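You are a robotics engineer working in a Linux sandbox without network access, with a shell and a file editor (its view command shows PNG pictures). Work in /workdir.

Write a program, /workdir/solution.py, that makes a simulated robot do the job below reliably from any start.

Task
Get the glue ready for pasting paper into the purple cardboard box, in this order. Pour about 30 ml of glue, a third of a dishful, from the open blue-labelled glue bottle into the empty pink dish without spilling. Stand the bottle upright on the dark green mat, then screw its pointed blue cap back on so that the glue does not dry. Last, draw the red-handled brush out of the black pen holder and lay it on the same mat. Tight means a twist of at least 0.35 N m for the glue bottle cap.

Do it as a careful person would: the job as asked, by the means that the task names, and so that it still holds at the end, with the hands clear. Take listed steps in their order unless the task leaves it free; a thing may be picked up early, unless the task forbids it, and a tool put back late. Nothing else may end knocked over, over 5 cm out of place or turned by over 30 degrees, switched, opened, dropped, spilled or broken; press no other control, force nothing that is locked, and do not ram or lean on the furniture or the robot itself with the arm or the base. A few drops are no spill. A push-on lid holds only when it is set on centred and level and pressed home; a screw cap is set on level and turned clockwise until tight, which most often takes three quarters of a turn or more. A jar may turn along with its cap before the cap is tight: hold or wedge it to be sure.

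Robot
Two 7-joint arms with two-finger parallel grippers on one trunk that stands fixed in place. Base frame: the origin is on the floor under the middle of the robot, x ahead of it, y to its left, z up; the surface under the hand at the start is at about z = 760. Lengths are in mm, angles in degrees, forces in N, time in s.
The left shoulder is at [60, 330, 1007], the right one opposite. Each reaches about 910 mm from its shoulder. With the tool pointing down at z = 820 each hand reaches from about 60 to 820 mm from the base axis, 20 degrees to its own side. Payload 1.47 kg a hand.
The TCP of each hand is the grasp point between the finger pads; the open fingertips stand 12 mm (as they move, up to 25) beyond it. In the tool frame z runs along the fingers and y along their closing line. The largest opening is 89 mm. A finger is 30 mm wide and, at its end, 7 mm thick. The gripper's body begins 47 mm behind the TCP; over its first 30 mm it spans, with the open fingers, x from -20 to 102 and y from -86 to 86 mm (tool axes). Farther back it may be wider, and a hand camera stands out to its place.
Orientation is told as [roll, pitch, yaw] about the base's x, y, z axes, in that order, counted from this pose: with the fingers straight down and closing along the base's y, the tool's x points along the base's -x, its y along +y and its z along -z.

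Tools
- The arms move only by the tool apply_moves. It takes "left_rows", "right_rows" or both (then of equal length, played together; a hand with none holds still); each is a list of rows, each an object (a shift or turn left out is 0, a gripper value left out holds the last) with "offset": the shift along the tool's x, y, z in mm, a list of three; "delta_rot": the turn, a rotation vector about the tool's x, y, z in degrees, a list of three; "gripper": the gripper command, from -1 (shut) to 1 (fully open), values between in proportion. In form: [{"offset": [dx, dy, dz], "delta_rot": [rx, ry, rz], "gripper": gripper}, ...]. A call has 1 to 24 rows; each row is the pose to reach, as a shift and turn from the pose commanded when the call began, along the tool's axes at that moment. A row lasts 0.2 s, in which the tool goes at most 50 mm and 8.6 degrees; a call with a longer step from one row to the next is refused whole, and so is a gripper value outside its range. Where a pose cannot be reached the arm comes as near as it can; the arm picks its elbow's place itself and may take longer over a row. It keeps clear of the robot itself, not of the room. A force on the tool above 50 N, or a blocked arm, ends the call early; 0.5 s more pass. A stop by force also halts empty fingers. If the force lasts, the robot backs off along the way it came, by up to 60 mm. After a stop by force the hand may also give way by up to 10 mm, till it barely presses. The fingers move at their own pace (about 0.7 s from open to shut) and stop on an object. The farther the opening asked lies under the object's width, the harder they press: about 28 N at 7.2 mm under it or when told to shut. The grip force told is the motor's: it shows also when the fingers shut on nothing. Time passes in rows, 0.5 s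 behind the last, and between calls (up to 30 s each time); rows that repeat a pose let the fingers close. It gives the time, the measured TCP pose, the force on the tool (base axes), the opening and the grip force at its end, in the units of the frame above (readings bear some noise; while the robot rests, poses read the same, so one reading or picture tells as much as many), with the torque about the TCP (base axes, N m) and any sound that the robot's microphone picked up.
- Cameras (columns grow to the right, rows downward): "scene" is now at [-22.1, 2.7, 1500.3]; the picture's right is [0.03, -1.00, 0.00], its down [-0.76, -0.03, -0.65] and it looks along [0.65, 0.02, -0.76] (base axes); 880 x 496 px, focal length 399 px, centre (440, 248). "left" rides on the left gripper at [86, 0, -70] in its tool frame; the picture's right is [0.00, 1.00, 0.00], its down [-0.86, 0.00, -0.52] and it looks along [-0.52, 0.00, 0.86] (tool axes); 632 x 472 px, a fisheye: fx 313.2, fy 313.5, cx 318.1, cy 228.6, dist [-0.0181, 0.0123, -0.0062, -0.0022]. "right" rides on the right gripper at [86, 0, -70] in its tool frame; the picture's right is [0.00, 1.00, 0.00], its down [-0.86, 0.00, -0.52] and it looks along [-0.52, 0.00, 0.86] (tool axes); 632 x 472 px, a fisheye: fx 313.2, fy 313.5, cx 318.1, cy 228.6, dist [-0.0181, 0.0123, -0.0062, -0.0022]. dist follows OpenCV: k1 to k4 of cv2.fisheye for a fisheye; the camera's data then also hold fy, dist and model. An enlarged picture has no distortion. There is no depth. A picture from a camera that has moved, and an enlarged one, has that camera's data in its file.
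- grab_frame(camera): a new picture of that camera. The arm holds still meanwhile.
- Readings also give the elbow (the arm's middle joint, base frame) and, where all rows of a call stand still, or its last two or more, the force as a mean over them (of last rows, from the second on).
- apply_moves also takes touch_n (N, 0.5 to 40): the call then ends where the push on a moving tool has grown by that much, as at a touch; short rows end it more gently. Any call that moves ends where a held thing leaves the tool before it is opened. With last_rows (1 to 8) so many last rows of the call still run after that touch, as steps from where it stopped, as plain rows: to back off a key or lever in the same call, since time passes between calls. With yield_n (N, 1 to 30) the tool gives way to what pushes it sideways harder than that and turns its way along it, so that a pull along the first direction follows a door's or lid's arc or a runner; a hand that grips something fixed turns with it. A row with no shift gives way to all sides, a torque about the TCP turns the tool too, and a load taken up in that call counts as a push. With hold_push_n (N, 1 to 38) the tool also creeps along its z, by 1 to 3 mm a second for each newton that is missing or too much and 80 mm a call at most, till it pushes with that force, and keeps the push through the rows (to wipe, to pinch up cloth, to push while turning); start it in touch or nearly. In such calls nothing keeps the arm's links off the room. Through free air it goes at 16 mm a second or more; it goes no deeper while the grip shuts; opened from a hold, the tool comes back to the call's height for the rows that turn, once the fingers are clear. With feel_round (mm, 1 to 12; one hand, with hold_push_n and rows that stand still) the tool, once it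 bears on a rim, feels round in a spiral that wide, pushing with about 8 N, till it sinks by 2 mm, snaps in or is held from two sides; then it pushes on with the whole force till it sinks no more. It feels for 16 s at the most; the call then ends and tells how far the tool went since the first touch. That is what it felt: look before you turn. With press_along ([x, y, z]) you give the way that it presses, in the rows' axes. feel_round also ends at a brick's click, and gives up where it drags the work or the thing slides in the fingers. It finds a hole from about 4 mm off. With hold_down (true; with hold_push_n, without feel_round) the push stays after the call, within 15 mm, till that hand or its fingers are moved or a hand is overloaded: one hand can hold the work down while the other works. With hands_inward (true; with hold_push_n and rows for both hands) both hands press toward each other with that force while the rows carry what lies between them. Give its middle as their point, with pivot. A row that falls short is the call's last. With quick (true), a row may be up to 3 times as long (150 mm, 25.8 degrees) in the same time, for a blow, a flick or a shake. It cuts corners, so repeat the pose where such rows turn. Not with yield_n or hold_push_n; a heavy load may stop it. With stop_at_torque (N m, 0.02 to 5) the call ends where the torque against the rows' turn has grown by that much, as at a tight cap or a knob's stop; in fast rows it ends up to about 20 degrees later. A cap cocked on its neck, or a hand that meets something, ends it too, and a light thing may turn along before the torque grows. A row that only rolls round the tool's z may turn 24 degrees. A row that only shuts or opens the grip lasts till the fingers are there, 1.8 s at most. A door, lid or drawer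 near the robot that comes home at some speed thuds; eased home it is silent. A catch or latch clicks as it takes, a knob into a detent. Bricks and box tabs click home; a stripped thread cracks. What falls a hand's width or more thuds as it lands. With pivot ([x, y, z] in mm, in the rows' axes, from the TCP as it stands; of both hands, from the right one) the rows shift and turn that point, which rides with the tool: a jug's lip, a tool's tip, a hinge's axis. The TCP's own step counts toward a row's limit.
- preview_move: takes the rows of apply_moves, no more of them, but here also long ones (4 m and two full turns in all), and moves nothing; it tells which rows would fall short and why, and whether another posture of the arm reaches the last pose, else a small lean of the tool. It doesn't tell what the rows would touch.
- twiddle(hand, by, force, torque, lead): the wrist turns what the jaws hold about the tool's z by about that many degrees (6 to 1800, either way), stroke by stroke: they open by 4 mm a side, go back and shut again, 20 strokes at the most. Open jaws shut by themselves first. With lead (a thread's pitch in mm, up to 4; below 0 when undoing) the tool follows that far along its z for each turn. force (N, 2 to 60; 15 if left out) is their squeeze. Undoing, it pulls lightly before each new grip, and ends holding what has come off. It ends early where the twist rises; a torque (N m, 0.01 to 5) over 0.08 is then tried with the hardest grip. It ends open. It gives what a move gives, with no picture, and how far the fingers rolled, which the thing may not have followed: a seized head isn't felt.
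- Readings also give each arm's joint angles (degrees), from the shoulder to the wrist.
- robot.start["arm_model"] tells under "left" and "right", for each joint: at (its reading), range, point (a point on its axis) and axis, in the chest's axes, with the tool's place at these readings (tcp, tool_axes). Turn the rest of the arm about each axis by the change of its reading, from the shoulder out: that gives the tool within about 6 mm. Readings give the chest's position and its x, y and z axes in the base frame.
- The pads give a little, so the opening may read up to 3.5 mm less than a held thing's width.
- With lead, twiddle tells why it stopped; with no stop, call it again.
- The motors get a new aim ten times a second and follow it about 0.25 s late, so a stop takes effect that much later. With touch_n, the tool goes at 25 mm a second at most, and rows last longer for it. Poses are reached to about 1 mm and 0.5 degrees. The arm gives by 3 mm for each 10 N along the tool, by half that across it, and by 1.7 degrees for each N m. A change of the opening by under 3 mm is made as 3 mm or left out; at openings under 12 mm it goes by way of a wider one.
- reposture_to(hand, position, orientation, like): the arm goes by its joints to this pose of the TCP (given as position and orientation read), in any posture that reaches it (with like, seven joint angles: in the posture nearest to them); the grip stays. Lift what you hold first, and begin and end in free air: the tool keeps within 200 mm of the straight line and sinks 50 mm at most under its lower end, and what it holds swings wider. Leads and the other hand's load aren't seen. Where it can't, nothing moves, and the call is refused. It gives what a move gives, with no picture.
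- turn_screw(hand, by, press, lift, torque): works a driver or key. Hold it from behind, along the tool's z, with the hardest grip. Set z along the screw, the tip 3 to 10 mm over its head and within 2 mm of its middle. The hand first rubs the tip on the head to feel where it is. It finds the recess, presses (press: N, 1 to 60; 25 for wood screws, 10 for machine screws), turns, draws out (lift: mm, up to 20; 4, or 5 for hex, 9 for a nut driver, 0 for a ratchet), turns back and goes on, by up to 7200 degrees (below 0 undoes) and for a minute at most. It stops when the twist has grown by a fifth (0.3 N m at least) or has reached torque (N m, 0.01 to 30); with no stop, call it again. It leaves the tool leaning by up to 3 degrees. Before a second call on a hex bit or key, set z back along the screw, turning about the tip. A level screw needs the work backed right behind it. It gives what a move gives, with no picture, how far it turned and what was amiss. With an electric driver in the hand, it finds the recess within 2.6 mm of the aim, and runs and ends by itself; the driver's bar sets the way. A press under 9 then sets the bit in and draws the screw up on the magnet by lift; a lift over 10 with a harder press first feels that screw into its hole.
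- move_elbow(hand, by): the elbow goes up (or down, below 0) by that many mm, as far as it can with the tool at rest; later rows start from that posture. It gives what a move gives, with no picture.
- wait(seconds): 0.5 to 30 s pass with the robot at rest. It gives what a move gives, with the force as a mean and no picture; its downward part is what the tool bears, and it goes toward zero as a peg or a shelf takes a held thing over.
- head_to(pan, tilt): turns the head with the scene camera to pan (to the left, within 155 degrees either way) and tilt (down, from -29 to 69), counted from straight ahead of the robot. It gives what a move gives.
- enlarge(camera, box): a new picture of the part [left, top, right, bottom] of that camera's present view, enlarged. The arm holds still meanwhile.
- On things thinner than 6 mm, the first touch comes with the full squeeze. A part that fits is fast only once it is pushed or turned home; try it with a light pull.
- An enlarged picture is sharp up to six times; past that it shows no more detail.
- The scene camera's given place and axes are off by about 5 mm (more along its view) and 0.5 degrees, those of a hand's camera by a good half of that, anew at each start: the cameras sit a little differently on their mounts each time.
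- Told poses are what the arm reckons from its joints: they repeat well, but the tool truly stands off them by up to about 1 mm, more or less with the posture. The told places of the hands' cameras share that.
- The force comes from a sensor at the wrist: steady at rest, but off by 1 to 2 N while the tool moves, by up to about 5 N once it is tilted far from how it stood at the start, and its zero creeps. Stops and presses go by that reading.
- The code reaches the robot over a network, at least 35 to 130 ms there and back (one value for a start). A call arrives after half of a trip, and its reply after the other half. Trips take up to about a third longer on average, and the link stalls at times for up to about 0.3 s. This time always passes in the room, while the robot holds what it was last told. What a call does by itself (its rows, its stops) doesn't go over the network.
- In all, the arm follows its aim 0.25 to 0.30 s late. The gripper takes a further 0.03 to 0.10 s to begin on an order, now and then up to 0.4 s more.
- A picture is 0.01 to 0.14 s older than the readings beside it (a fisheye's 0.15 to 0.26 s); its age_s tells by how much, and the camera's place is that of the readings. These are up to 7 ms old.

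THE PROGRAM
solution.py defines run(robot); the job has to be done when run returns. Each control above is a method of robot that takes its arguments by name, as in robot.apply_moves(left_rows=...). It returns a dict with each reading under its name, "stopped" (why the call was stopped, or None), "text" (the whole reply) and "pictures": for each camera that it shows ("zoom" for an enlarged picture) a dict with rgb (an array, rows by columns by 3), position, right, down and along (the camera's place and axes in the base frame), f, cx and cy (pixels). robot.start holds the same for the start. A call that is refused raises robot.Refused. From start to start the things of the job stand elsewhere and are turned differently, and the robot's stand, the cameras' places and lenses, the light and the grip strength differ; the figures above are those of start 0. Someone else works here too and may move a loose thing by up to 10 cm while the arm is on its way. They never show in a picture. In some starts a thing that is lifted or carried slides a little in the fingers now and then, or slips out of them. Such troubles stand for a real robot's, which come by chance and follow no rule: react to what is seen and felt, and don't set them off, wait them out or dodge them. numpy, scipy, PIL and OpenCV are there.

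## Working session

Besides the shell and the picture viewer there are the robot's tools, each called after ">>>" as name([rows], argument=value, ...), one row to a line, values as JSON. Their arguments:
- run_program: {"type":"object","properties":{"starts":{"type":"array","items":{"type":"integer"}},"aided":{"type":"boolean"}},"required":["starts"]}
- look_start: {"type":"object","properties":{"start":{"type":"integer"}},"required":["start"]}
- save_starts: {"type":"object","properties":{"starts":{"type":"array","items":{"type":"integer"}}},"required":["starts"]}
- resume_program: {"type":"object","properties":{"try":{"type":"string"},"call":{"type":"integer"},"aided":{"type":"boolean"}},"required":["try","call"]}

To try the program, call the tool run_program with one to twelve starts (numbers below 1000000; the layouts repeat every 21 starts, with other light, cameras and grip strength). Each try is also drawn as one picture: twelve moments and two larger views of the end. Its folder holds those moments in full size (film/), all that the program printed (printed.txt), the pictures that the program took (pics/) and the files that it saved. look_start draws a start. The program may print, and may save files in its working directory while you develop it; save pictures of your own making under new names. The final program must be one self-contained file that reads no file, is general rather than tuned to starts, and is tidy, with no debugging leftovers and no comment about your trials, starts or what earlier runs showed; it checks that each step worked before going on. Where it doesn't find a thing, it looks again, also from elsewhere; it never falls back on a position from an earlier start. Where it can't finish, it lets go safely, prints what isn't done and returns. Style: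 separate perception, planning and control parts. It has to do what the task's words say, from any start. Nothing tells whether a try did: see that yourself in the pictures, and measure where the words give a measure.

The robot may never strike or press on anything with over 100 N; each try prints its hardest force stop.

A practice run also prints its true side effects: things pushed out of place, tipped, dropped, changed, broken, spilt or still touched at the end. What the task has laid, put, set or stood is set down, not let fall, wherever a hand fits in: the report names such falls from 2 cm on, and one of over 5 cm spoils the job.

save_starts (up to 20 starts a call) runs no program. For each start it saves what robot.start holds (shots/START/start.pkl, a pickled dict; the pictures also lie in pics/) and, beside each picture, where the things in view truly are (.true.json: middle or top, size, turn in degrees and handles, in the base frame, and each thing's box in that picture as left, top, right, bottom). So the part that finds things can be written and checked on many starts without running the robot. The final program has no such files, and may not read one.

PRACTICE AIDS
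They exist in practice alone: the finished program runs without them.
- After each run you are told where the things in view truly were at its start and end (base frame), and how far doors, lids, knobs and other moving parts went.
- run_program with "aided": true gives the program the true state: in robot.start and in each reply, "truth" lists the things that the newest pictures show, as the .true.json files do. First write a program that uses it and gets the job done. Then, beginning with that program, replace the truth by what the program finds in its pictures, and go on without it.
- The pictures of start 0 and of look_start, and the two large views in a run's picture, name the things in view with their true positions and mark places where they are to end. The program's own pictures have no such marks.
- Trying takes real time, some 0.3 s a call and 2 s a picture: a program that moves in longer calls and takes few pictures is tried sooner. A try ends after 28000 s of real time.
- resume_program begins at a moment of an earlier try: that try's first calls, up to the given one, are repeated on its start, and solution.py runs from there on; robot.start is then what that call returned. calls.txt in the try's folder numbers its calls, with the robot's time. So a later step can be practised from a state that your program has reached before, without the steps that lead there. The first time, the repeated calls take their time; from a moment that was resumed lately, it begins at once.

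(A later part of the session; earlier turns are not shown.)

>>> run_program(starts=[224,225,226,227,228,229,230,231,232,233,234,235], aided=false)

```text
start 224: the program ran to its end; ended at 339 s after 231 calls; force stops 0; side effects: none; picture: runs/030_start224/film.png
truly, at the start (base frame, mm): glue bottle middle [287.0, -83.0, 834.0], turned 6.0 degrees; mixing dish middle [321.0, 267.0, 777.0], turned 13.0 degrees; craft mat middle [779.0, 136.0, 764.0], turned -90.0 degrees; glue brush middle [816.0, -257.0, 851.0], turned 0.0 degrees; alcohol bottle cap middle [510.0, -340.0, 863.0], turned -100.0 degrees; alcohol bottle middle [510.0, -340.0, 814.0], turned -100.0 degrees; glue bottle cap middle [380.0, -180.0, 781.0], turned -90.0 degrees; lime paint cap middle [604.0, -227.0, 806.0], turned 140.0 degrees; white paint cap middle [632.0, -229.0, 824.0], turned 130.0 degrees; bow middle [489.0, -162.0, 765.0], turned -95.0 degrees; pen middle [559.0, -264.0, 763.0], turned 164.0 degrees; paint bottle middle [604.0, -227.0, 784.0], turned 140.0 degrees; paint bottle middle [632.0, -229.0, 793.0], turned 130.0 degrees; stirring stick middle [490.0, 210.0, 761.0], turned -93.0 degrees; plastic palette middle [652.0, -277.0, 761.0], turned -90.0 degrees; glitter glue tube middle [668.0, -266.0, 768.0], turned 71.0 degrees
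truly, at the end (base frame, mm): glue bottle middle [667.0, 89.0, 839.0], turned 99.0 degrees; mixing dish middle [321.0, 267.0, 777.0], turned 13.0 degrees; craft mat middle [779.0, 136.0, 764.0], turned -90.0 degrees; glue brush middle [735.0, 25.0, 771.0], turned -54.0 degrees; alcohol bottle cap middle [510.0, -340.0, 863.0], turned -100.0 degrees; cardboard scrap middle [270.0, -500.0, 762.0], turned -65.0 degrees; alcohol bottle middle [510.0, -340.0, 814.0], turned -100.0 degrees; lid panel middle [544.0, 500.0, 762.0], turned -90.0 degrees
truly, parts that move: glue gun trigger turns from 0 (shut) to 24 (open) degrees: -0 at the start, -0 to -0 on the way, -0 at the end; hot glue stick slides from 0 (shut) to 49 (open) mm: 0 at the start, 0 to 0 on the way, 0 at the end
All steps are done.

start 225: the program ran to its end; ended at 353 s after 242 calls; force stops 0; side effects: none; picture: runs/030_start225/film.png
truly, at the start (base frame, mm): glue bottle middle [398.0, -35.0, 834.0], turned 103.0 degrees; mixing dish middle [358.0, 275.0, 777.0], turned 55.0 degrees; craft mat middle [779.0, 137.0, 764.0], turned -90.0 degrees; glue brush middle [816.0, -256.0, 851.0], turned 0.0 degrees; glue bottle cap middle [380.0, -180.0, 781.0], turned -90.0 degrees; alcohol bottle cap middle [510.0, -340.0, 863.0], turned -100.0 degrees; bow middle [489.0, -162.0, 765.0], turned -95.0 degrees; alcohol bottle middle [510.0, -340.0, 814.0], turned -100.0 degrees; lime paint cap middle [604.0, -227.0, 806.0], turned 140.0 degrees; white paint cap middle [632.0, -229.0, 824.0], turned 130.0 degrees; stirring stick middle [490.0, 210.0, 761.0], turned -93.0 degrees; pen middle [559.0, -264.0, 763.0], turned 164.0 degrees; paint bottle middle [604.0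, -227.0, 784.0], turned 140.0 degrees; burnisher middle [555.0, 203.0, 764.0], turned -86.0 degrees; paint bottle middle [632.0, -229.0, 793.0], turned 130.0 degrees; cardboard offcut middle [649.0, -159.0, 761.0], turned -90.0 degrees
truly, at the end (base frame, mm): glue bottle middle [669.0, 90.0, 839.0], turned -172.0 degrees; mixing dish middle [358.0, 275.0, 777.0], turned 55.0 degrees; craft mat middle [779.0, 137.0, 764.0], turned -90.0 degrees; glue brush middle [735.0, 30.0, 771.0], turned -53.0 degrees; alcohol bottle cap middle [510.0, -340.0, 863.0], turned -100.0 degrees; cardboard scrap middle [270.0, -500.0, 762.0], turned -65.0 degrees; alcohol bottle middle [510.0, -340.0, 814.0], turned -100.0 degrees; lid panel middle [544.0, 500.0, 762.0], turned -90.0 degrees
truly, parts that move: glue gun trigger turns from 0 (shut) to 24 (open) degrees: -0 at the start, -0 to -0 on the way, -0 at the end; hot glue stick slides from 0 (shut) to 49 (open) mm: 0 at the start, 0 to 0 on the way, 0 at the end
All steps are done.

start 226: the program ran to its end; ended at 354 s after 238 calls; force stops 0; side effects: none; picture: runs/030_start226/film.png
truly, at the start (base frame, mm): glue bottle middle [410.0, 9.0, 834.0], turned 8.0 degrees; mixing dish middle [370.0, 146.0, 777.0], turned -109.0 degrees; craft mat middle [829.0, 186.0, 764.0], turned -90.0 degrees; glue brush middle [866.0, -207.0, 851.0], turned 0.0 degrees; alcohol bottle cap middle [560.0, -290.0, 863.0], turned -100.0 degrees; stirring stick middle [540.0, 260.0, 761.0], turned -93.0 degrees; burnisher middle [605.0, 253.0, 764.0], turned -86.0 degrees; glue bottle cap middle [430.0, -130.0, 781.0], turned -90.0 degrees; alcohol bottle middle [560.0, -290.0, 814.0], turned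 -100.0 degrees; foam strip middle [664.0, 237.0, 761.0], turned 84.0 degrees; bow middle [539.0, -112.0, 765.0], turned -95.0 degrees; lime paint cap middle [654.0, -177.0, 806.0], turned 140.0 degrees; white paint cap middle [682.0, -179.0, 824.0], turned 130.0 degrees; pen middle [609.0, -214.0, 763.0], turned 164.0 degrees; paint bottle middle [654.0, -177.0, 784.0], turned 140.0 degrees; paint bottle middle [682.0, -179.0, 793.0], turned 130.0 degrees
truly, at the end (base frame, mm): glue bottle middle [715.0, 138.0, 839.0], turned 85.0 degrees; mixing dish middle [370.0, 146.0, 777.0], turned -109.0 degrees; craft mat middle [829.0, 186.0, 764.0], turned -90.0 degrees; glue brush middle [796.0, 69.0, 773.0], turned 34.0 degrees; cardboard scrap middle [320.0, -450.0, 762.0], turned -65.0 degrees; alcohol bottle cap middle [560.0, -290.0, 863.0], turned -100.0 degrees
truly, parts that move: glue gun trigger turns from 0 (shut) to 24 (open) degrees: -0 at the start, -0 to -0 on the way, -0 at the end; hot glue stick slides from 0 (shut) to 49 (open) mm: 0 at the start, 0 to 0 on the way, 0 at the end
All steps are done.

start 227: the program ran to its end; ended at 334 s after 228 calls; force stops 0; side effects: none; picture: runs/030_start227/film.png
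truly, at the start (base frame, mm): glue bottle middle [311.0, -28.0, 834.0], turned 86.0 degrees; mixing dish middle [422.0, 147.0, 777.0], turned 43.0 degrees; craft mat middle [779.0, 186.0, 764.0], turned -90.0 degrees; glue brush middle [816.0, -207.0, 851.0], turned 0.0 degrees; alcohol bottle cap middle [510.0, -290.0, 863.0], turned -100.0 degrees; glue bottle cap middle [380.0, -130.0, 781.0], turned -90.0 degrees; stirring stick middle [490.0, 260.0, 761.0], turned -93.0 degrees; alcohol bottle middle [510.0, -290.0, 814.0], turned -100.0 degrees; burnisher middle [555.0, 253.0, 764.0], turned -86.0 degrees; bow middle [489.0, -112.0, 765.0], turned -95.0 degrees; lime paint cap middle [604.0, -177.0, 806.0], turned 140.0 degrees; white paint cap middle [632.0, -179.0, 824.0], turned 130.0 degrees; foam strip middle [614.0, 237.0, 761.0], turned 84.0 degrees; pen middle [559.0, -214.0, 763.0], turned 164.0 degrees; paint bottle middle [604.0, -177.0, 784.0], turned 140.0 degrees
truly, at the end (base frame, mm): glue bottle middle [669.0, 137.0, 839.0], turned 175.0 degrees; mixing dish middle [422.0, 147.0, 777.0], turned 43.0 degrees; craft mat middle [779.0, 186.0, 764.0], turned -90.0 degrees; glue brush middle [732.0, 73.0, 771.0], turned -54.0 degrees; cardboard scrap middle [270.0, -450.0, 762.0], turned -65.0 degrees; alcohol bottle cap middle [510.0, -290.0, 863.0], turned -100.0 degrees; alcohol bottle middle [510.0, -290.0, 814.0], turned -100.0 degrees; lid panel middle [544.0, 550.0, 762.0], turned -90.0 degrees; glue gun cord middle [539.0, -612.0, 765.0]
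truly, parts that move: glue gun trigger turns from 0 (shut) to 24 (open) degrees: -0 at the start, -0 to -0 on the way, -0 at the end; hot glue stick slides from 0 (shut) to 49 (open) mm: 0 at the start, 0 to 0 on the way, 0 at the end
All steps are done.

start 228: the program ran to its end; ended at 362 s after 244 calls; force stops 0; side effects: none; picture: runs/030_start228/film.png
truly, at the start (base frame, mm): glue bottle middle [311.0, -204.0, 834.0], turned -67.0 degrees; mixing dish middle [411.0, 193.0, 777.0], turned -67.0 degrees; craft mat middle [779.0, 86.0, 764.0], turned -90.0 degrees; glue brush middle [816.0, -307.0, 851.0], turned 0.0 degrees; alcohol bottle cap middle [510.0, -390.0, 863.0], turned -100.0 degrees; alcohol bottle middle [510.0, -390.0, 814.0], turned -100.0 degrees; glue bottle cap middle [380.0, -230.0, 781.0], turned -90.0 degrees; lime paint cap middle [604.0, -277.0, 806.0], turned 140.0 degrees; white paint cap middle [632.0, -279.0, 824.0], turned 130.0 degrees; bow middle [489.0, -212.0, 765.0], turned -95.0 degrees; pen middle [559.0, -314.0, 763.0], turned 164.0 degrees; paint bottle middle [604.0, -277.0, 784.0], turned 140.0 degrees; paint bottle middle [632.0, -279.0, 793.0], turned 130.0 degrees; plastic palette middle [652.0, -327.0, 761.0], turned -90.0 degrees; glitter glue tube middle [668.0, -316.0, 768.0], turned 71.0 degrees; cardboard offcut middle [649.0, -209.0, 761.0], turned -90.0 degrees
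truly, at the end (base frame, mm): glue bottle middle [668.0, 39.0, 839.0], turned 23.0 degrees; mixing dish middle [411.0, 193.0, 777.0], turned -67.0 degrees; craft mat middle [779.0, 86.0, 764.0], turned -90.0 degrees; glue brush middle [735.0, -26.0, 771.0], turned -53.0 degrees; alcohol bottle cap middle [510.0, -390.0, 863.0], turned -100.0 degrees; cardboard scrap middle [270.0, -550.0, 762.0], turned -65.0 degrees; alcohol bottle middle [510.0, -390.0, 814.0], turned -100.0 degrees; lid panel middle [544.0, 450.0, 762.0], turned -90.0 degrees
truly, parts that move: glue gun trigger turns from 0 (shut) to 24 (open) degrees: -0 at the start, -0 to -0 on the way, -0 at the end
All steps are done.

start 229: the program ran to its end; ended at 356 s after 240 calls; force stops 0; side effects: none; picture: runs/030_start229/film.png
truly, at the start (base frame, mm): glue bottle middle [411.0, -95.0, 834.0], turned -113.0 degrees; mixing dish middle [283.0, 154.0, 777.0], turned -179.0 degrees; craft mat middle [779.0, 136.0, 764.0], turned -90.0 degrees; glue brush middle [816.0, -257.0, 851.0], turned 0.0 degrees; alcohol bottle cap middle [510.0, -340.0, 863.0], turned -100.0 degrees; stirring stick middle [490.0, 210.0, 761.0], turned -93.0 degrees; glue bottle cap middle [380.0, -180.0, 781.0], turned -90.0 degrees; burnisher middle [555.0, 203.0, 764.0], turned -86.0 degrees; bow middle [489.0, -162.0, 765.0], turned -95.0 degrees; alcohol bottle middle [510.0, -340.0, 814.0], turned -100.0 degrees; lime paint cap middle [604.0, -227.0, 806.0], turned 140.0 degrees; white paint cap middle [632.0, -229.0, 824.0], turned 130.0 degrees; foam strip middle [614.0, 187.0, 761.0], turned 84.0 degrees; pen middle [559.0, -264.0, 763.0], turned 164.0 degrees;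 paint bottle middle [604.0, -227.0, 784.0], turned 140.0 degrees; paint bottle middle [632.0, -229.0, 793.0], turned 130.0 degrees
truly, at the end (base frame, mm): glue bottle middle [669.0, 90.0, 839.0], turned -53.0 degrees; mixing dish middle [283.0, 154.0, 777.0], turned -179.0 degrees; craft mat middle [779.0, 136.0, 764.0], turned -90.0 degrees; glue brush middle [736.0, 27.0, 771.0], turned -53.0 degrees; alcohol bottle cap middle [510.0, -340.0, 863.0], turned -100.0 degrees; cardboard scrap middle [270.0, -500.0, 762.0], turned -65.0 degrees; alcohol bottle middle [510.0, -340.0, 814.0], turned -100.0 degrees; lid panel middle [544.0, 500.0, 762.0], turned -90.0 degrees
truly, parts that move: glue gun trigger turns from 0 (shut) to 24 (open) degrees: -0 at the start, -0 to -0 on the way, -0 at the end; hot glue stick slides from 0 (shut) to 49 (open) mm: 0 at the start, 0 to 0 on the way, 0 at the end
All steps are done.

start 230: the program ran to its end; ended at 347 s after 237 calls; force stops 0; side effects: none; picture: runs/030_start230/film.png
truly, at the start (base frame, mm): glue bottle middle [433.0, 61.0, 834.0], turned 174.0 degrees; mixing dish middle [329.0, 22.0, 777.0], turned -59.0 degrees; craft mat middle [779.0, 137.0, 764.0], turned -90.0 degrees; glue brush middle [816.0, -256.0, 851.0], turned 0.0 degrees; glue bottle cap middle [380.0, -180.0, 781.0], turned -90.0 degrees; alcohol bottle cap middle [510.0, -340.0, 863.0], turned -100.0 degrees; bow middle [489.0, -162.0, 765.0], turned -95.0 degrees; alcohol bottle middle [510.0, -340.0, 814.0], turned -100.0 degrees; stirring stick middle [490.0, 210.0, 761.0], turned -93.0 degrees; lime paint cap middle [604.0, -227.0, 806.0], turned 140.0 degrees; white paint cap middle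 [632.0, -229.0, 824.0], turned 130.0 degrees; burnisher middle [555.0, 203.0, 764.0], turned -86.0 degrees; pen middle [559.0, -264.0, 763.0], turned 164.0 degrees; paint bottle middle [604.0, -227.0, 784.0], turned 140.0 degrees; paint bottle middle [632.0, -229.0, 793.0], turned 130.0 degrees; foam strip middle [614.0, 187.0, 761.0], turned 84.0 degrees
truly, at the end (base frame, mm): glue bottle middle [667.0, 87.0, 839.0], turned 157.0 degrees; mixing dish middle [329.0, 22.0, 777.0], turned -59.0 degrees; craft mat middle [779.0, 137.0, 764.0], turned -90.0 degrees; glue brush middle [732.0, 25.0, 771.0], turned -54.0 degrees; alcohol bottle cap middle [510.0, -340.0, 863.0], turned -100.0 degrees; cardboard scrap middle [270.0, -500.0, 762.0], turned -65.0 degrees; alcohol bottle middle [510.0, -340.0, 814.0], turned -100.0 degrees; lid panel middle [544.0, 500.0, 762.0], turned -90.0 degrees
truly, parts that move: glue gun trigger turns from 0 (shut) to 24 (open) degrees: -0 at the start, -0 to -0 on the way, -0 at the end; hot glue stick slides from 0 (shut) to 49 (open) mm: 0 at the start, 0 to 0 on the way, 0 at the end
All steps are done.

start 231: the program ran to its end; ended at 368 s after 250 calls; force stops 0; side effects: none; picture: runs/030_start231/film.png
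truly, at the start (base frame, mm): glue bottle middle [530.0, 39.0, 834.0], turned -81.0 degrees; mixing dish middle [304.0, 167.0, 777.0], turned -107.0 degrees; craft mat middle [779.0, 186.0, 764.0], turned -90.0 degrees; glue brush middle [816.0, -207.0, 851.0], turned 0.0 degrees; alcohol bottle cap middle [510.0, -290.0, 863.0], turned -100.0 degrees; glue bottle cap middle [380.0, -130.0, 781.0], turned -90.0 degrees; alcohol bottle middle [510.0, -290.0, 814.0], turned -100.0 degrees; lime paint cap middle [604.0, -177.0, 806.0], turned 140.0 degrees; bow middle [489.0, -112.0, 765.0], turned -95.0 degrees; white paint cap middle [632.0, -179.0, 824.0], turned 130.0 degrees; pen middle [559.0, -214.0, 763.0], turned 164.0 degrees; paint bottle middle [604.0, -177.0, 784.0], turned 140.0 degrees; paint bottle middle [632.0, -179.0, 793.0], turned 130.0 degrees; stirring stick middle [490.0, 260.0, 761.0], turned -93.0 degrees; cardboard offcut middle [649.0, -109.0, 761.0], turned -90.0 degrees; rolled paper middle [672.0, -110.0, 781.0], its own corners [[756.0, -68.0, 793.0], [755.0, -123.0, 790.0], [595.0, -163.0, 787.0], [601.0, -124.0, 801.0]], 26% lying open
truly, at the end (base frame, mm): glue bottle middle [666.0, 135.0, 839.0], turned -23.0 degrees; mixing dish middle [304.0, 167.0, 777.0], turned -107.0 degrees; craft mat middle [779.0, 186.0, 764.0], turned -90.0 degrees; glue brush middle [734.0, 78.0, 771.0], turned -53.0 degrees; cardboard scrap middle [270.0, -450.0, 762.0], turned -65.0 degrees; alcohol bottle cap middle [510.0, -290.0, 863.0], turned -100.0 degrees; alcohol bottle middle [510.0, -290.0, 814.0], turned -100.0 degrees; lid panel middle [544.0, 550.0, 762.0], turned -90.0 degrees; glue gun cord middle [539.0, -612.0, 765.0]
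truly, parts that move: glue gun trigger turns from 0 (shut) to 24 (open) degrees: -0 at the start, -0 to -0 on the way, -0 at the end; hot glue stick slides from 0 (shut) to 49 (open) mm: 0 at the start, 0 to 0 on the way, 0 at the end
All steps are done.

start 232: the program ran to its end; ended at 352 s after 240 calls; force stops 0; side effects: none; picture: runs/030_start232/film.png
truly, at the start (base frame, mm): glue bottle middle [421.0, 162.0, 834.0], turned -20.0 degrees; mixing dish middle [369.0, 6.0, 777.0], turned -10.0 degrees; craft mat middle [779.0, 186.0, 764.0], turned -90.0 degrees; glue brush middle [816.0, -207.0, 851.0], turned 0.0 degrees; alcohol bottle cap middle [510.0, -290.0, 863.0], turned -100.0 degrees; glue bottle cap middle [380.0, -130.0, 781.0], turned -90.0 degrees; bow middle [489.0, -112.0, 765.0], turned -95.0 degrees; alcohol bottle middle [510.0, -290.0, 814.0], turned -100.0 degrees; lime paint cap middle [604.0, -177.0, 806.0], turned 140.0 degrees; stirring stick middle [490.0, 260.0, 761.0], turned -93.0 degrees; white paint cap middle [632.0, -179.0, 824.0], turned 130.0 degrees; pen middle [559.0, -214.0, 763.0], turned 164.0 degrees; paint bottle middle [604.0, -177.0, 784.0], turned 140.0 degrees; burnisher middle [555.0, 253.0, 764.0], turned -86.0 degrees; paint bottle middle [632.0, -179.0, 793.0], turned 130.0 degrees; cardboard offcut middle [649.0, -109.0, 761.0], turned -90.0 degrees
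truly, at the end (base frame, mm): glue bottle middle [667.0, 134.0, 839.0], turned -84.0 degrees; mixing dish middle [369.0, 6.0, 777.0], turned -10.0 degrees; craft mat middle [779.0, 186.0, 764.0], turned -90.0 degrees; glue brush middle [733.0, 80.0, 771.0], turned -53.0 degrees; cardboard scrap middle [270.0, -450.0, 762.0], turned -65.0 degrees; alcohol bottle cap middle [510.0, -290.0, 863.0], turned -100.0 degrees; alcohol bottle middle [510.0, -290.0, 814.0], turned -100.0 degrees; lid panel middle [544.0, 550.0, 762.0], turned -90.0 degrees; glue gun cord middle [539.0, -612.0, 765.0]
truly, parts that move: glue gun trigger turns from 0 (shut) to 24 (open) degrees: -0 at the start, -0 to -0 on the way, -0 at the end; hot glue stick slides from 0 (shut) to 49 (open) mm: 0 at the start, 0 to 0 on the way, 0 at the end
All steps are done.

start 233: the program ran to its end; ended at 349 s after 238 calls; force stops 0; side effects: none; picture: runs/030_start233/film.png
truly, at the start (base frame, mm): glue bottle middle [344.0, -155.0, 834.0], turned 75.0 degrees; mixing dish middle [240.0, 110.0, 777.0], turned 158.0 degrees; craft mat middle [779.0, 86.0, 764.0], turned -90.0 degrees; glue brush middle [816.0, -307.0, 851.0], turned 0.0 degrees; alcohol bottle cap middle [510.0, -390.0, 863.0], turned -100.0 degrees; alcohol bottle middle [510.0, -390.0, 814.0], turned -100.0 degrees; glue bottle cap middle [380.0, -230.0, 781.0], turned -90.0 degrees; bow middle [489.0, -212.0, 765.0], turned -95.0 degrees; lime paint cap middle [604.0, -277.0, 806.0], turned 140.0 degrees; white paint cap middle [632.0, -279.0, 824.0], turned 130.0 degrees; pen middle [559.0, -314.0, 763.0], turned 164.0 degrees; paint bottle middle [604.0, -277.0, 784.0], turned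 140.0 degrees; paint bottle middle [632.0, -279.0, 793.0], turned 130.0 degrees; stirring stick middle [490.0, 160.0, 761.0], turned -93.0 degrees; burnisher middle [555.0, 153.0, 764.0], turned -86.0 degrees; plastic palette middle [652.0, -327.0, 761.0], turned -90.0 degrees
truly, at the end (base frame, mm): glue bottle middle [669.0, 35.0, 839.0], turned 156.0 degrees; mixing dish middle [240.0, 110.0, 777.0], turned 158.0 degrees; craft mat middle [779.0, 86.0, 764.0], turned -90.0 degrees; glue brush middle [737.0, -21.0, 771.0], turned -53.0 degrees; alcohol bottle cap middle [510.0, -390.0, 863.0], turned -100.0 degrees; cardboard scrap middle [270.0, -550.0, 762.0], turned -65.0 degrees; alcohol bottle middle [510.0, -390.0, 814.0], turned -100.0 degrees; lid panel middle [544.0, 450.0, 762.0], turned -90.0 degrees
truly, parts that move: glue gun trigger turns from 0 (shut) to 24 (open) degrees: -0 at the start, -0 to -0 on the way, -0 at the end; hot glue stick slides from 0 (shut) to 49 (open) mm: 0 at the start, 0 to 0 on the way, 0 at the end
All steps are done.

start 234: the program ran to its end; ended at 366 s after 248 calls; force stops 0; side effects: none; picture: runs/030_start234/film.png
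truly, at the start (base frame, mm): glue bottle middle [298.0, -124.0, 834.0], turned 86.0 degrees; mixing dish middle [338.0, 7.0, 777.0], turned -15.0 degrees; craft mat middle [779.0, 86.0, 764.0], turned -90.0 degrees; glue brush middle [816.0, -307.0, 851.0], turned 0.0 degrees; alcohol bottle cap middle [510.0, -390.0, 863.0], turned -100.0 degrees; glue bottle cap middle [380.0, -230.0, 781.0], turned -90.0 degrees; stirring stick middle [490.0, 160.0, 761.0], turned -93.0 degrees; alcohol bottle middle [510.0, -390.0, 814.0], turned -100.0 degrees; bow middle [489.0, -212.0, 765.0], turned -95.0 degrees; burnisher middle [555.0, 153.0, 764.0], turned -86.0 degrees; lime paint cap middle [604.0, -277.0, 806.0], turned 140.0 degrees; white paint cap middle [632.0, -279.0, 824.0], turned 130.0 degrees; pen middle [559.0, -314.0, 763.0], turned 164.0 degrees; foam strip middle [614.0, 137.0, 761.0], turned 84.0 degrees; paint bottle middle [604.0, -277.0, 784.0], turned 140.0 degrees; paint bottle middle [632.0, -279.0, 793.0], turned 130.0 degrees
truly, at the end (base frame, mm): glue bottle middle [665.0, 41.0, 839.0], turned 166.0 degrees; mixing dish middle [338.0, 7.0, 777.0], turned -15.0 degrees; craft mat middle [779.0, 86.0, 764.0], turned -90.0 degrees; glue brush middle [738.0, -30.0, 771.0], turned -54.0 degrees; alcohol bottle cap middle [510.0, -390.0, 863.0], turned -100.0 degrees; cardboard scrap middle [270.0, -550.0, 762.0], turned -65.0 degrees; alcohol bottle middle [510.0, -390.0, 814.0], turned -100.0 degrees; lid panel middle [544.0, 450.0, 762.0], turned -90.0 degrees
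truly, parts that move: glue gun trigger turns from 0 (shut) to 24 (open) degrees: -0 at the start, -0 to -0 on the way, -0 at the end
All steps are done.

start 235: the program ran to its end; ended at 367 s after 239 calls; force stops 0; side effects: none; picture: runs/030_start235/film.png
truly, at the start (base frame, mm): glue bottle middle [530.0, 72.0, 834.0], turned 7.0 degrees; mixing dish middle [345.0, 93.0, 777.0], turned 54.0 degrees; craft mat middle [779.0, 186.0, 764.0], turned -90.0 degrees; glue brush middle [816.0, -207.0, 851.0], turned 0.0 degrees; stirring stick middle [490.0, 260.0, 761.0], turned -93.0 degrees; burnisher middle [555.0, 253.0, 764.0], turned -86.0 degrees; alcohol bottle cap middle [510.0, -290.0, 863.0], turned -100.0 degrees; glue bottle cap middle [380.0, -130.0, 781.0], turned -90.0 degrees; foam strip middle [614.0, 237.0, 761.0], turned 84.0 degrees; bow middle [489.0, -112.0, 765.0], turned -95.0 degrees; alcohol bottle middle [510.0, -290.0, 814.0], turned -100.0 degrees; lime paint cap middle [604.0, -177.0, 806.0], turned 140.0 degrees; white paint cap middle [632.0, -179.0, 824.0], turned 130.0 degrees; pen middle [559.0, -214.0, 763.0], turned 164.0 degrees; paint bottle middle [604.0, -177.0, 784.0], turned 140.0 degrees; paint bottle middle [632.0, -179.0, 793.0], turned 130.0 degrees
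truly, at the end (base frame, mm): glue bottle middle [665.0, 135.0, 839.0], turned -4.0 degrees; mixing dish middle [345.0, 93.0, 777.0], turned 54.0 degrees; craft mat middle [779.0, 186.0, 764.0], turned -90.0 degrees; glue brush middle [739.0, 80.0, 771.0], turned -53.0 degrees; cardboard scrap middle [270.0, -450.0, 762.0], turned -65.0 degrees; alcohol bottle cap middle [510.0, -290.0, 863.0], turned -100.0 degrees; alcohol bottle middle [510.0, -290.0, 814.0], turned -100.0 degrees; lid panel middle [544.0, 550.0, 762.0], turned -90.0 degrees; glue gun cord middle [539.0, -612.0, 765.0]
truly, parts that move: glue gun trigger turns from 0 (shut) to 24 (open) degrees: -0 at the start, -0 to -0 on the way, -0 at the end; hot glue stick slides from 0 (shut) to 49 (open) mm: 0 at the start, 0 to 0 on the way, 0 at the end
All steps are done.
```

```bash
cd /workdir; python3 dev/verify.py 030 && cp view/a.png view/end030.png; cmp solution.py sol_v6.py && cmp solution.py runs/030_start235/solution.py && echo same
```

```text
224 pool z [15.8, 15.6, 15.6] -> 30 ml
225 pool z [15.5, 15.5, 15.5] -> 30 ml
226 pool z [16.5, 16.3, 16.4] -> 33 ml
227 pool z [15.6, 15.7, 15.6] -> 30 ml
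228 pool z [14.3, 14.5, 14.4] -> 27 ml
229 pool z [15.7, 15.5, 15.7] -> 30 ml
230 pool z [15.1, 15.2, 15.2] -> 29 ml
231 pool z [14.4, 14.4, 14.3] -> 27 ml
232 pool z [15.7, 15.8, 15.6] -> 31 ml
233 pool z [15.8, 15.9, 15.8] -> 31 ml
234 pool z [15.7, 15.6, 15.6] -> 30 ml
235 pool z [15.8, 15.7, 15.6] -> 31 ml
same
```

View /workdir/view/end030.png

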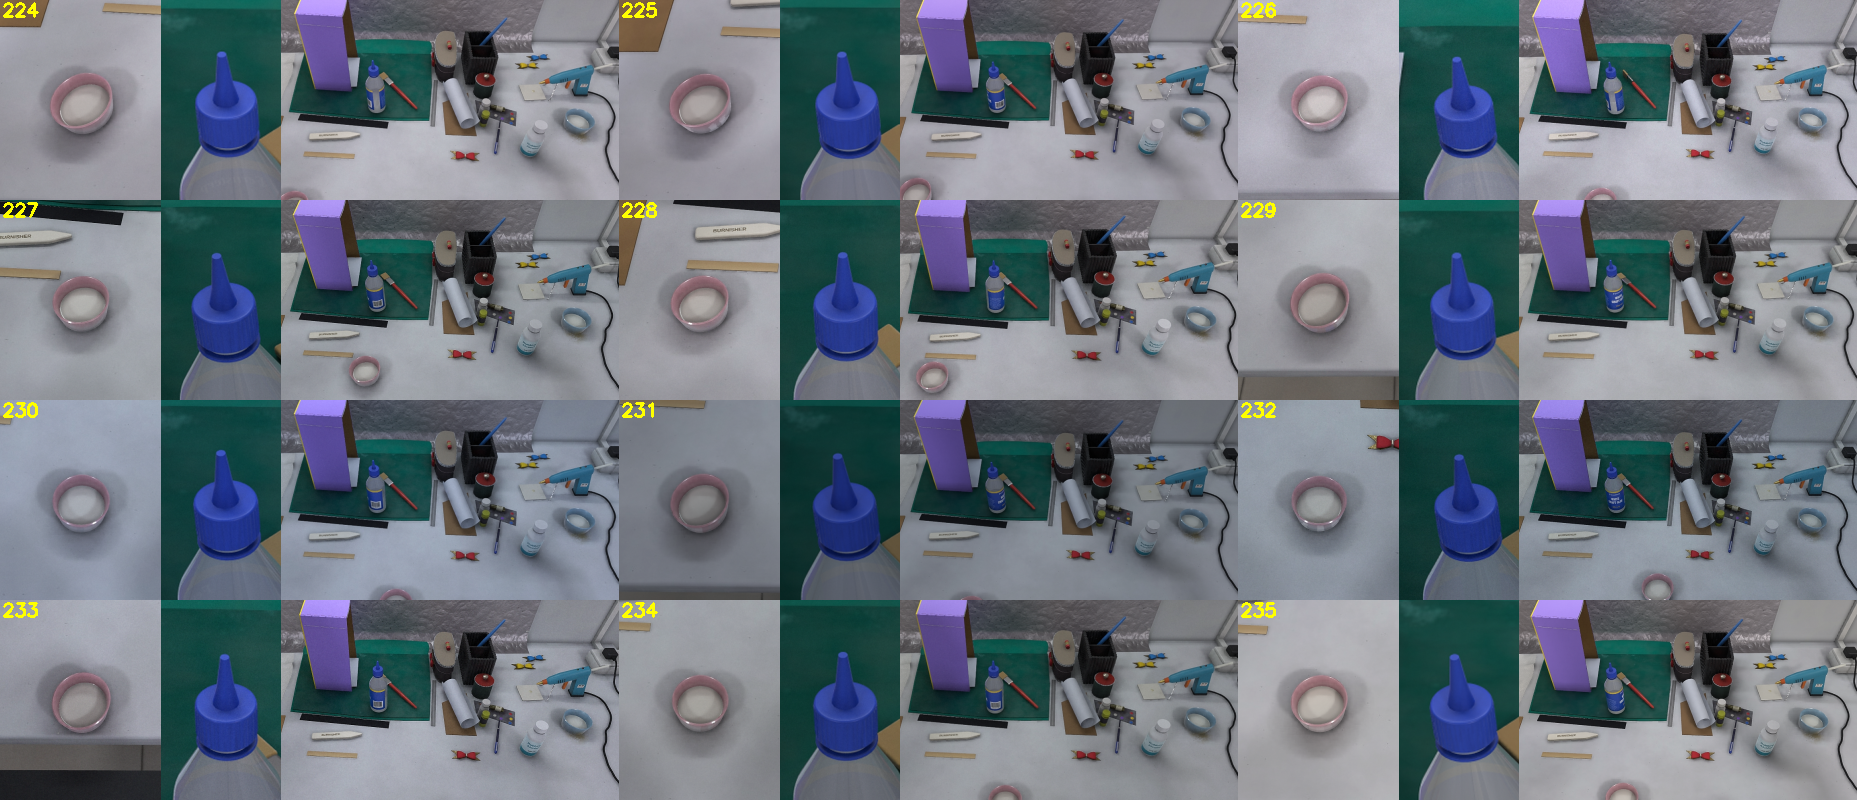

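>>> run_program(starts=[236,237,238,239,240,241,242,243,244], aided=false)

```text
start 236: the program ran to its end; ended at 363 s after 239 calls; force stops 0; side effects: none; picture: runs/031_start236/film.png
truly, at the start (base frame, mm): glue bottle middle [459.0, 71.0, 834.0], turned -128.0 degrees; mixing dish middle [402.0, 230.0, 777.0], turned -3.0 degrees; craft mat middle [829.0, 136.0, 764.0], turned -90.0 degrees; glue brush middle [866.0, -257.0, 851.0], turned 0.0 degrees; alcohol bottle cap middle [560.0, -340.0, 863.0], turned -100.0 degrees; glue bottle cap middle [430.0, -180.0, 781.0], turned -90.0 degrees; bow middle [539.0, -162.0, 765.0], turned -95.0 degrees; stirring stick middle [540.0, 210.0, 761.0], turned -93.0 degrees; alcohol bottle middle [560.0, -340.0, 814.0], turned -100.0 degrees; lime paint cap middle [654.0, -227.0, 806.0], turned 140.0 degrees; white paint cap middle [682.0, -229.0, 824.0], turned 130.0 degrees; burnisher middle [605.0, 203.0, 764.0], turned -86.0 degrees; pen middle [609.0, -264.0, 763.0], turned 164.0 degrees; paint bottle middle [654.0, -227.0, 784.0], turned 140.0 degrees; paint bottle middle [682.0, -229.0, 793.0], turned 130.0 degrees; foam strip middle [664.0, 187.0, 761.0], turned 84.0 degrees
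truly, at the end (base frame, mm): glue bottle middle [718.0, 85.0, 839.0], turned -146.0 degrees; mixing dish middle [402.0, 230.0, 777.0], turned -3.0 degrees; craft mat middle [829.0, 136.0, 764.0], turned -90.0 degrees; glue brush middle [789.0, 16.0, 773.0], turned 35.0 degrees; cardboard scrap middle [320.0, -500.0, 762.0], turned -65.0 degrees; alcohol bottle cap middle [560.0, -340.0, 863.0], turned -100.0 degrees; alcohol bottle middle [560.0, -340.0, 814.0], turned -100.0 degrees
truly, parts that move: glue gun trigger turns from 0 (shut) to 24 (open) degrees: -0 at the start, -0 to -0 on the way, -0 at the end; hot glue stick slides from 0 (shut) to 49 (open) mm: 0 at the start, 0 to 0 on the way, 0 at the end
All steps are done.

start 237: the program ran to its end; ended at 368 s after 238 calls; force stops 0; side effects: none; picture: runs/031_start237/film.png
truly, at the start (base frame, mm): glue bottle middle [291.0, -107.0, 834.0], turned -26.0 degrees; mixing dish middle [358.0, 81.0, 777.0], turned -120.0 degrees; craft mat middle [779.0, 136.0, 764.0], turned -90.0 degrees; glue brush middle [816.0, -257.0, 851.0], turned 0.0 degrees; alcohol bottle cap middle [510.0, -340.0, 863.0], turned -100.0 degrees; glue bottle cap middle [380.0, -180.0, 781.0], turned -90.0 degrees; alcohol bottle middle [510.0, -340.0, 814.0], turned -100.0 degrees; bow middle [489.0, -162.0, 765.0], turned -95.0 degrees; stirring stick middle [490.0, 210.0, 761.0], turned -93.0 degrees; burnisher middle [555.0, 203.0, 764.0], turned -86.0 degrees; lime paint cap middle [604.0, -227.0, 806.0], turned 140.0 degrees; white paint cap middle [632.0, -229.0, 824.0], turned 130.0 degrees; pen middle [559.0, -264.0, 763.0], turned 164.0 degrees; paint bottle middle [604.0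, -227.0, 784.0], turned 140.0 degrees; foam strip middle [614.0, 187.0, 761.0], turned 84.0 degrees; paint bottle middle [632.0, -229.0, 793.0], turned 130.0 degrees
truly, at the end (base frame, mm): glue bottle middle [666.0, 84.0, 839.0], turned 63.0 degrees; mixing dish middle [358.0, 81.0, 777.0], turned -120.0 degrees; craft mat middle [779.0, 136.0, 764.0], turned -90.0 degrees; glue brush middle [738.0, 29.0, 771.0], turned -53.0 degrees; alcohol bottle cap middle [510.0, -340.0, 863.0], turned -100.0 degrees; cardboard scrap middle [270.0, -500.0, 762.0], turned -65.0 degrees; alcohol bottle middle [510.0, -340.0, 814.0], turned -100.0 degrees; lid panel middle [544.0, 500.0, 762.0], turned -90.0 degrees
truly, parts that move: glue gun trigger turns from 0 (shut) to 24 (open) degrees: -0 at the start, -0 to -0 on the way, -0 at the end
All steps are done.

start 238: the program ran to its end; ended at 385 s after 238 calls; force stops 0; side effects: none; picture: runs/031_start238/film.png
truly, at the start (base frame, mm): glue bottle middle [560.0, 40.0, 834.0], turned 33.0 degrees; mixing dish middle [463.0, 258.0, 777.0], turned 64.0 degrees; craft mat middle [829.0, 186.0, 764.0], turned -90.0 degrees; glue brush middle [866.0, -207.0, 851.0], turned 0.0 degrees; alcohol bottle cap middle [560.0, -290.0, 863.0], turned -100.0 degrees; glue bottle cap middle [430.0, -130.0, 781.0], turned -90.0 degrees; alcohol bottle middle [560.0, -290.0, 814.0], turned -100.0 degrees; bow middle [539.0, -112.0, 765.0], turned -95.0 degrees; lime paint cap middle [654.0, -177.0, 806.0], turned 140.0 degrees; white paint cap middle [682.0, -179.0, 824.0], turned 130.0 degrees; pen middle [609.0, -214.0, 763.0], turned 164.0 degrees; paint bottle middle [654.0, -177.0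, 784.0], turned 140.0 degrees; paint bottle middle [682.0, -179.0, 793.0], turned 130.0 degrees; stirring stick middle [540.0, 260.0, 761.0], turned -93.0 degrees; cardboard offcut middle [699.0, -109.0, 761.0], turned -90.0 degrees; rolled paper middle [722.0, -110.0, 781.0], its own corners [[806.0, -68.0, 793.0], [805.0, -123.0, 790.0], [645.0, -163.0, 787.0], [651.0, -124.0, 801.0]], 26% lying open
truly, at the end (base frame, mm): glue bottle middle [713.0, 133.0, 839.0], turned 57.0 degrees; mixing dish middle [463.0, 258.0, 777.0], turned 64.0 degrees; craft mat middle [829.0, 186.0, 764.0], turned -90.0 degrees; glue brush middle [792.0, 73.0, 773.0], turned 35.0 degrees; cardboard scrap middle [320.0, -450.0, 762.0], turned -65.0 degrees; alcohol bottle cap middle [560.0, -290.0, 863.0], turned -100.0 degrees; alcohol bottle middle [560.0, -290.0, 814.0], turned -100.0 degrees
truly, parts that move: glue gun trigger turns from 0 (shut) to 24 (open) degrees: -0 at the start, -0 to -0 on the way, -0 at the end; hot glue stick slides from 0 (shut) to 49 (open) mm: 0 at the start, 0 to 0 on the way, 0 at the end
All steps are done.

start 239: the program ran to its end; ended at 385 s after 240 calls; force stops 0; side effects: none; picture: runs/031_start239/film.png
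truly, at the start (base frame, mm): glue bottle middle [356.0, -182.0, 834.0], turned 170.0 degrees; mixing dish middle [304.0, 189.0, 777.0], turned -40.0 degrees; craft mat middle [829.0, 136.0, 764.0], turned -90.0 degrees; glue brush middle [866.0, -257.0, 851.0], turned 0.0 degrees; alcohol bottle cap middle [560.0, -340.0, 863.0], turned -100.0 degrees; alcohol bottle middle [560.0, -340.0, 814.0], turned -100.0 degrees; glue bottle cap middle [430.0, -180.0, 781.0], turned -90.0 degrees; bow middle [539.0, -162.0, 765.0], turned -95.0 degrees; lime paint cap middle [654.0, -227.0, 806.0], turned 140.0 degrees; white paint cap middle [682.0, -229.0, 824.0], turned 130.0 degrees; pen middle [609.0, -264.0, 763.0], turned 164.0 degrees; paint bottle middle [654.0, -227.0, 784.0], turned 140.0 degrees; stirring stick middle [540.0, 210.0, 761.0], turned -93.0 degrees; cardboard scrap middle [320.0, -500.0, 762.0], turned -65.0 degrees; paint bottle middle [682.0, -229.0, 793.0], turned 130.0 degrees; burnisher middle [605.0, 203.0, 764.0], turned -86.0 degrees
truly, at the end (base frame, mm): glue bottle middle [718.0, 89.0, 839.0], turned -130.0 degrees; mixing dish middle [304.0, 189.0, 777.0], turned -40.0 degrees; craft mat middle [829.0, 136.0, 764.0], turned -90.0 degrees; glue brush middle [789.0, 21.0, 773.0], turned 35.0 degrees; cardboard scrap middle [320.0, -500.0, 762.0], turned -65.0 degrees; alcohol bottle cap middle [560.0, -340.0, 863.0], turned -100.0 degrees; alcohol bottle middle [560.0, -340.0, 814.0], turned -100.0 degrees
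truly, parts that move: glue gun trigger turns from 0 (shut) to 24 (open) degrees: -0 at the start, -0 to -0 on the way, -0 at the end; hot glue stick slides from 0 (shut) to 49 (open) mm: 0 at the start, 0 to 0 on the way, 0 at the end
All steps are done.

start 240: the program ran to its end; ended at 342 s after 237 calls; force stops 0; side effects: none; picture: runs/031_start240/film.png
truly, at the start (base frame, mm): glue bottle middle [547.0, -12.0, 834.0], turned -144.0 degrees; mixing dish middle [450.0, 193.0, 777.0], turned -47.0 degrees; craft mat middle [829.0, 136.0, 764.0], turned -90.0 degrees; glue brush middle [866.0, -257.0, 851.0], turned 0.0 degrees; alcohol bottle cap middle [560.0, -340.0, 863.0], turned -100.0 degrees; glue bottle cap middle [430.0, -180.0, 781.0], turned -90.0 degrees; bow middle [539.0, -162.0, 765.0], turned -95.0 degrees; alcohol bottle middle [560.0, -340.0, 814.0], turned -100.0 degrees; lime paint cap middle [654.0, -227.0, 806.0], turned 140.0 degrees; white paint cap middle [682.0, -229.0, 824.0], turned 130.0 degrees; pen middle [609.0, -264.0, 763.0], turned 164.0 degrees; paint bottle middle [654.0, -227.0, 784.0], turned 140.0 degrees; paint bottle middle [682.0, -229.0, 793.0], turned 130.0 degrees; stirring stick middle [540.0, 210.0, 761.0], turned -93.0 degrees; cardboard offcut middle [699.0, -159.0, 761.0], turned -90.0 degrees; rolled paper middle [722.0, -160.0, 781.0], its own corners [[806.0, -118.0, 793.0], [805.0, -173.0, 790.0], [645.0, -213.0, 787.0], [651.0, -174.0, 801.0]], 26% lying open
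truly, at the end (base frame, mm): glue bottle middle [714.0, 78.0, 839.0], turned -120.0 degrees; mixing dish middle [450.0, 193.0, 777.0], turned -47.0 degrees; craft mat middle [829.0, 136.0, 764.0], turned -90.0 degrees; glue brush middle [793.0, 28.0, 773.0], turned 35.0 degrees; cardboard scrap middle [320.0, -500.0, 762.0], turned -65.0 degrees; alcohol bottle cap middle [560.0, -340.0, 863.0], turned -100.0 degrees; alcohol bottle middle [560.0, -340.0, 814.0], turned -100.0 degrees
truly, parts that move: glue gun trigger turns from 0 (shut) to 24 (open) degrees: -0 at the start, -0 to -0 on the way, -0 at the end; hot glue stick slides from 0 (shut) to 49 (open) mm: 0 at the start, 0 to 0 on the way, 0 at the end
All steps are done.

start 241: the program ran to its end; ended at 360 s after 238 calls; force stops 0; side effects: none; picture: runs/031_start241/film.png
truly, at the start (base frame, mm): glue bottle middle [445.0, -259.0, 834.0], turned -165.0 degrees; mixing dish middle [318.0, 225.0, 777.0], turned 65.0 degrees; craft mat middle [779.0, 136.0, 764.0], turned -90.0 degrees; glue brush middle [816.0, -257.0, 851.0], turned 0.0 degrees; alcohol bottle cap middle [510.0, -340.0, 863.0], turned -100.0 degrees; stirring stick middle [490.0, 210.0, 761.0], turned -93.0 degrees; burnisher middle [555.0, 203.0, 764.0], turned -86.0 degrees; alcohol bottle middle [510.0, -340.0, 814.0], turned -100.0 degrees; glue bottle cap middle [380.0, -180.0, 781.0], turned -90.0 degrees; foam strip middle [614.0, 187.0, 761.0], turned 84.0 degrees; bow middle [489.0, -162.0, 765.0], turned -95.0 degrees; lime paint cap middle [604.0, -227.0, 806.0], turned 140.0 degrees; white paint cap middle [632.0, -229.0, 824.0], turned 130.0 degrees; pen middle [559.0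, -264.0, 763.0], turned 164.0 degrees; paint bottle middle [604.0, -227.0, 784.0], turned 140.0 degrees; paint bottle middle [632.0, -229.0, 793.0], turned 130.0 degrees
truly, at the end (base frame, mm): glue bottle middle [661.0, 81.0, 839.0], turned -89.0 degrees; mixing dish middle [318.0, 225.0, 777.0], turned 65.0 degrees; craft mat middle [779.0, 136.0, 764.0], turned -90.0 degrees; glue brush middle [744.0, 34.0, 771.0], turned -52.0 degrees; alcohol bottle cap middle [510.0, -340.0, 863.0], turned -100.0 degrees; cardboard scrap middle [270.0, -500.0, 762.0], turned -65.0 degrees; alcohol bottle middle [510.0, -340.0, 814.0], turned -100.0 degrees; lid panel middle [544.0, 500.0, 762.0], turned -90.0 degrees
truly, parts that move: glue gun trigger turns from 0 (shut) to 24 (open) degrees: -0 at the start, -0 to -0 on the way, -0 at the end; hot glue stick slides from 0 (shut) to 49 (open) mm: 0 at the start, 0 to 0 on the way, 0 at the end
All steps are done.

start 242: the program ran to its end; ended at 369 s after 238 calls; force stops 0; side effects: none; picture: runs/031_start242/film.png
truly, at the start (base frame, mm): glue bottle middle [530.0, 45.0, 834.0], turned 129.0 degrees; mixing dish middle [360.0, -47.0, 777.0], turned -168.0 degrees; craft mat middle [779.0, 136.0, 764.0], turned -90.0 degrees; glue brush middle [816.0, -257.0, 851.0], turned 0.0 degrees; alcohol bottle cap middle [510.0, -340.0, 863.0], turned -100.0 degrees; alcohol bottle middle [510.0, -340.0, 814.0], turned -100.0 degrees; stirring stick middle [490.0, 210.0, 761.0], turned -93.0 degrees; lime paint cap middle [604.0, -227.0, 806.0], turned 140.0 degrees; white paint cap middle [632.0, -229.0, 824.0], turned 130.0 degrees; glue bottle cap middle [380.0, -180.0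, 781.0], turned -90.0 degrees; bow middle [489.0, -162.0, 765.0], turned -95.0 degrees; burnisher middle [555.0, 203.0, 764.0], turned -86.0 degrees; pen middle [559.0, -264.0, 763.0], turned 164.0 degrees; paint bottle middle [604.0, -227.0, 784.0], turned 140.0 degrees; paint bottle middle [632.0, -229.0, 793.0], turned 130.0 degrees; foam strip middle [614.0, 187.0, 761.0], turned 84.0 degrees
truly, at the end (base frame, mm): glue bottle middle [666.0, 88.0, 839.0], turned 156.0 degrees; mixing dish middle [360.0, -47.0, 777.0], turned -168.0 degrees; craft mat middle [779.0, 136.0, 764.0], turned -90.0 degrees; glue brush middle [740.0, 22.0, 771.0], turned -53.0 degrees; alcohol bottle cap middle [510.0, -340.0, 863.0], turned -100.0 degrees; cardboard scrap middle [270.0, -500.0, 762.0], turned -65.0 degrees; alcohol bottle middle [510.0, -340.0, 814.0], turned -100.0 degrees; lid panel middle [544.0, 500.0, 762.0], turned -90.0 degrees
truly, parts that move: glue gun trigger turns from 0 (shut) to 24 (open) degrees: -0 at the start, -0 to -0 on the way, -0 at the end
All steps are done.

start 243: the program ran to its end; ended at 355 s after 238 calls; force stops 0; side effects: none; picture: runs/031_start243/film.png
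truly, at the start (base frame, mm): glue bottle middle [526.0, 16.0, 834.0], turned -123.0 degrees; mixing dish middle [369.0, 24.0, 777.0], turned 144.0 degrees; craft mat middle [829.0, 86.0, 764.0], turned -90.0 degrees; glue brush middle [866.0, -307.0, 851.0], turned 0.0 degrees; glue bottle cap middle [430.0, -230.0, 781.0], turned -90.0 degrees; alcohol bottle cap middle [560.0, -390.0, 863.0], turned -100.0 degrees; bow middle [539.0, -212.0, 765.0], turned -95.0 degrees; alcohol bottle middle [560.0, -390.0, 814.0], turned -100.0 degrees; lime paint cap middle [654.0, -277.0, 806.0], turned 140.0 degrees; white paint cap middle [682.0, -279.0, 824.0], turned 130.0 degrees; pen middle [609.0, -314.0, 763.0], turned 164.0 degrees; paint bottle middle [654.0, -277.0, 784.0], turned 140.0 degrees; stirring stick middle [540.0, 160.0, 761.0], turned -93.0 degrees; paint bottle middle [682.0, -279.0, 793.0], turned 130.0 degrees; burnisher middle [605.0, 153.0, 764.0], turned -86.0 degrees; cardboard offcut middle [699.0, -209.0, 761.0], turned -90.0 degrees
truly, at the end (base frame, mm): glue bottle middle [714.0, 33.0, 839.0], turned -123.0 degrees; mixing dish middle [369.0, 24.0, 777.0], turned 144.0 degrees; craft mat middle [829.0, 86.0, 764.0], turned -90.0 degrees; glue brush middle [790.0, -30.0, 773.0], turned 35.0 degrees; cardboard scrap middle [320.0, -550.0, 762.0], turned -65.0 degrees; alcohol bottle cap middle [560.0, -390.0, 863.0], turned -100.0 degrees; alcohol bottle middle [560.0, -390.0, 814.0], turned -100.0 degrees
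truly, parts that move: glue gun trigger turns from 0 (shut) to 24 (open) degrees: -0 at the start, -0 to -0 on the way, -0 at the end; hot glue stick slides from 0 (shut) to 49 (open) mm: 0 at the start, 0 to 0 on the way, 0 at the end
All steps are done.

start 244: the program ran to its end; ended at 435 s after 275 calls; force stops 0; side effects: none; picture: runs/031_start244/film.png
truly, at the start (base frame, mm): glue bottle middle [587.0, 4.0, 834.0], turned 155.0 degrees; mixing dish middle [327.0, -116.0, 777.0], turned -169.0 degrees; craft mat middle [829.0, 137.0, 764.0], turned -90.0 degrees; glue brush middle [866.0, -256.0, 851.0], turned 0.0 degrees; glue bottle cap middle [430.0, -180.0, 781.0], turned -90.0 degrees; stirring stick middle [540.0, 210.0, 761.0], turned -93.0 degrees; alcohol bottle cap middle [560.0, -340.0, 863.0], turned -100.0 degrees; burnisher middle [605.0, 203.0, 764.0], turned -86.0 degrees; bow middle [539.0, -162.0, 765.0], turned -95.0 degrees; alcohol bottle middle [560.0, -340.0, 814.0], turned -100.0 degrees; foam strip middle [664.0, 187.0, 761.0], turned 84.0 degrees; lime paint cap middle [654.0, -227.0, 806.0], turned 140.0 degrees
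truly, at the end (base frame, mm): glue bottle middle [714.0, 85.0, 839.0], turned -176.0 degrees; mixing dish middle [327.0, -116.0, 777.0], turned -169.0 degrees; craft mat middle [829.0, 137.0, 764.0], turned -90.0 degrees; glue brush middle [800.0, 10.0, 771.0], turned -63.0 degrees; cardboard scrap middle [320.0, -500.0, 762.0], turned -65.0 degrees; alcohol bottle cap middle [560.0, -340.0, 863.0], turned -100.0 degrees; alcohol bottle middle [560.0, -340.0, 814.0], turned -100.0 degrees
truly, parts that move: glue gun trigger turns from 0 (shut) to 24 (open) degrees: -0 at the start, -0 to -0 on the way, -0 at the end
Trouble: the right hand fell short of its goal
All steps are done.
```

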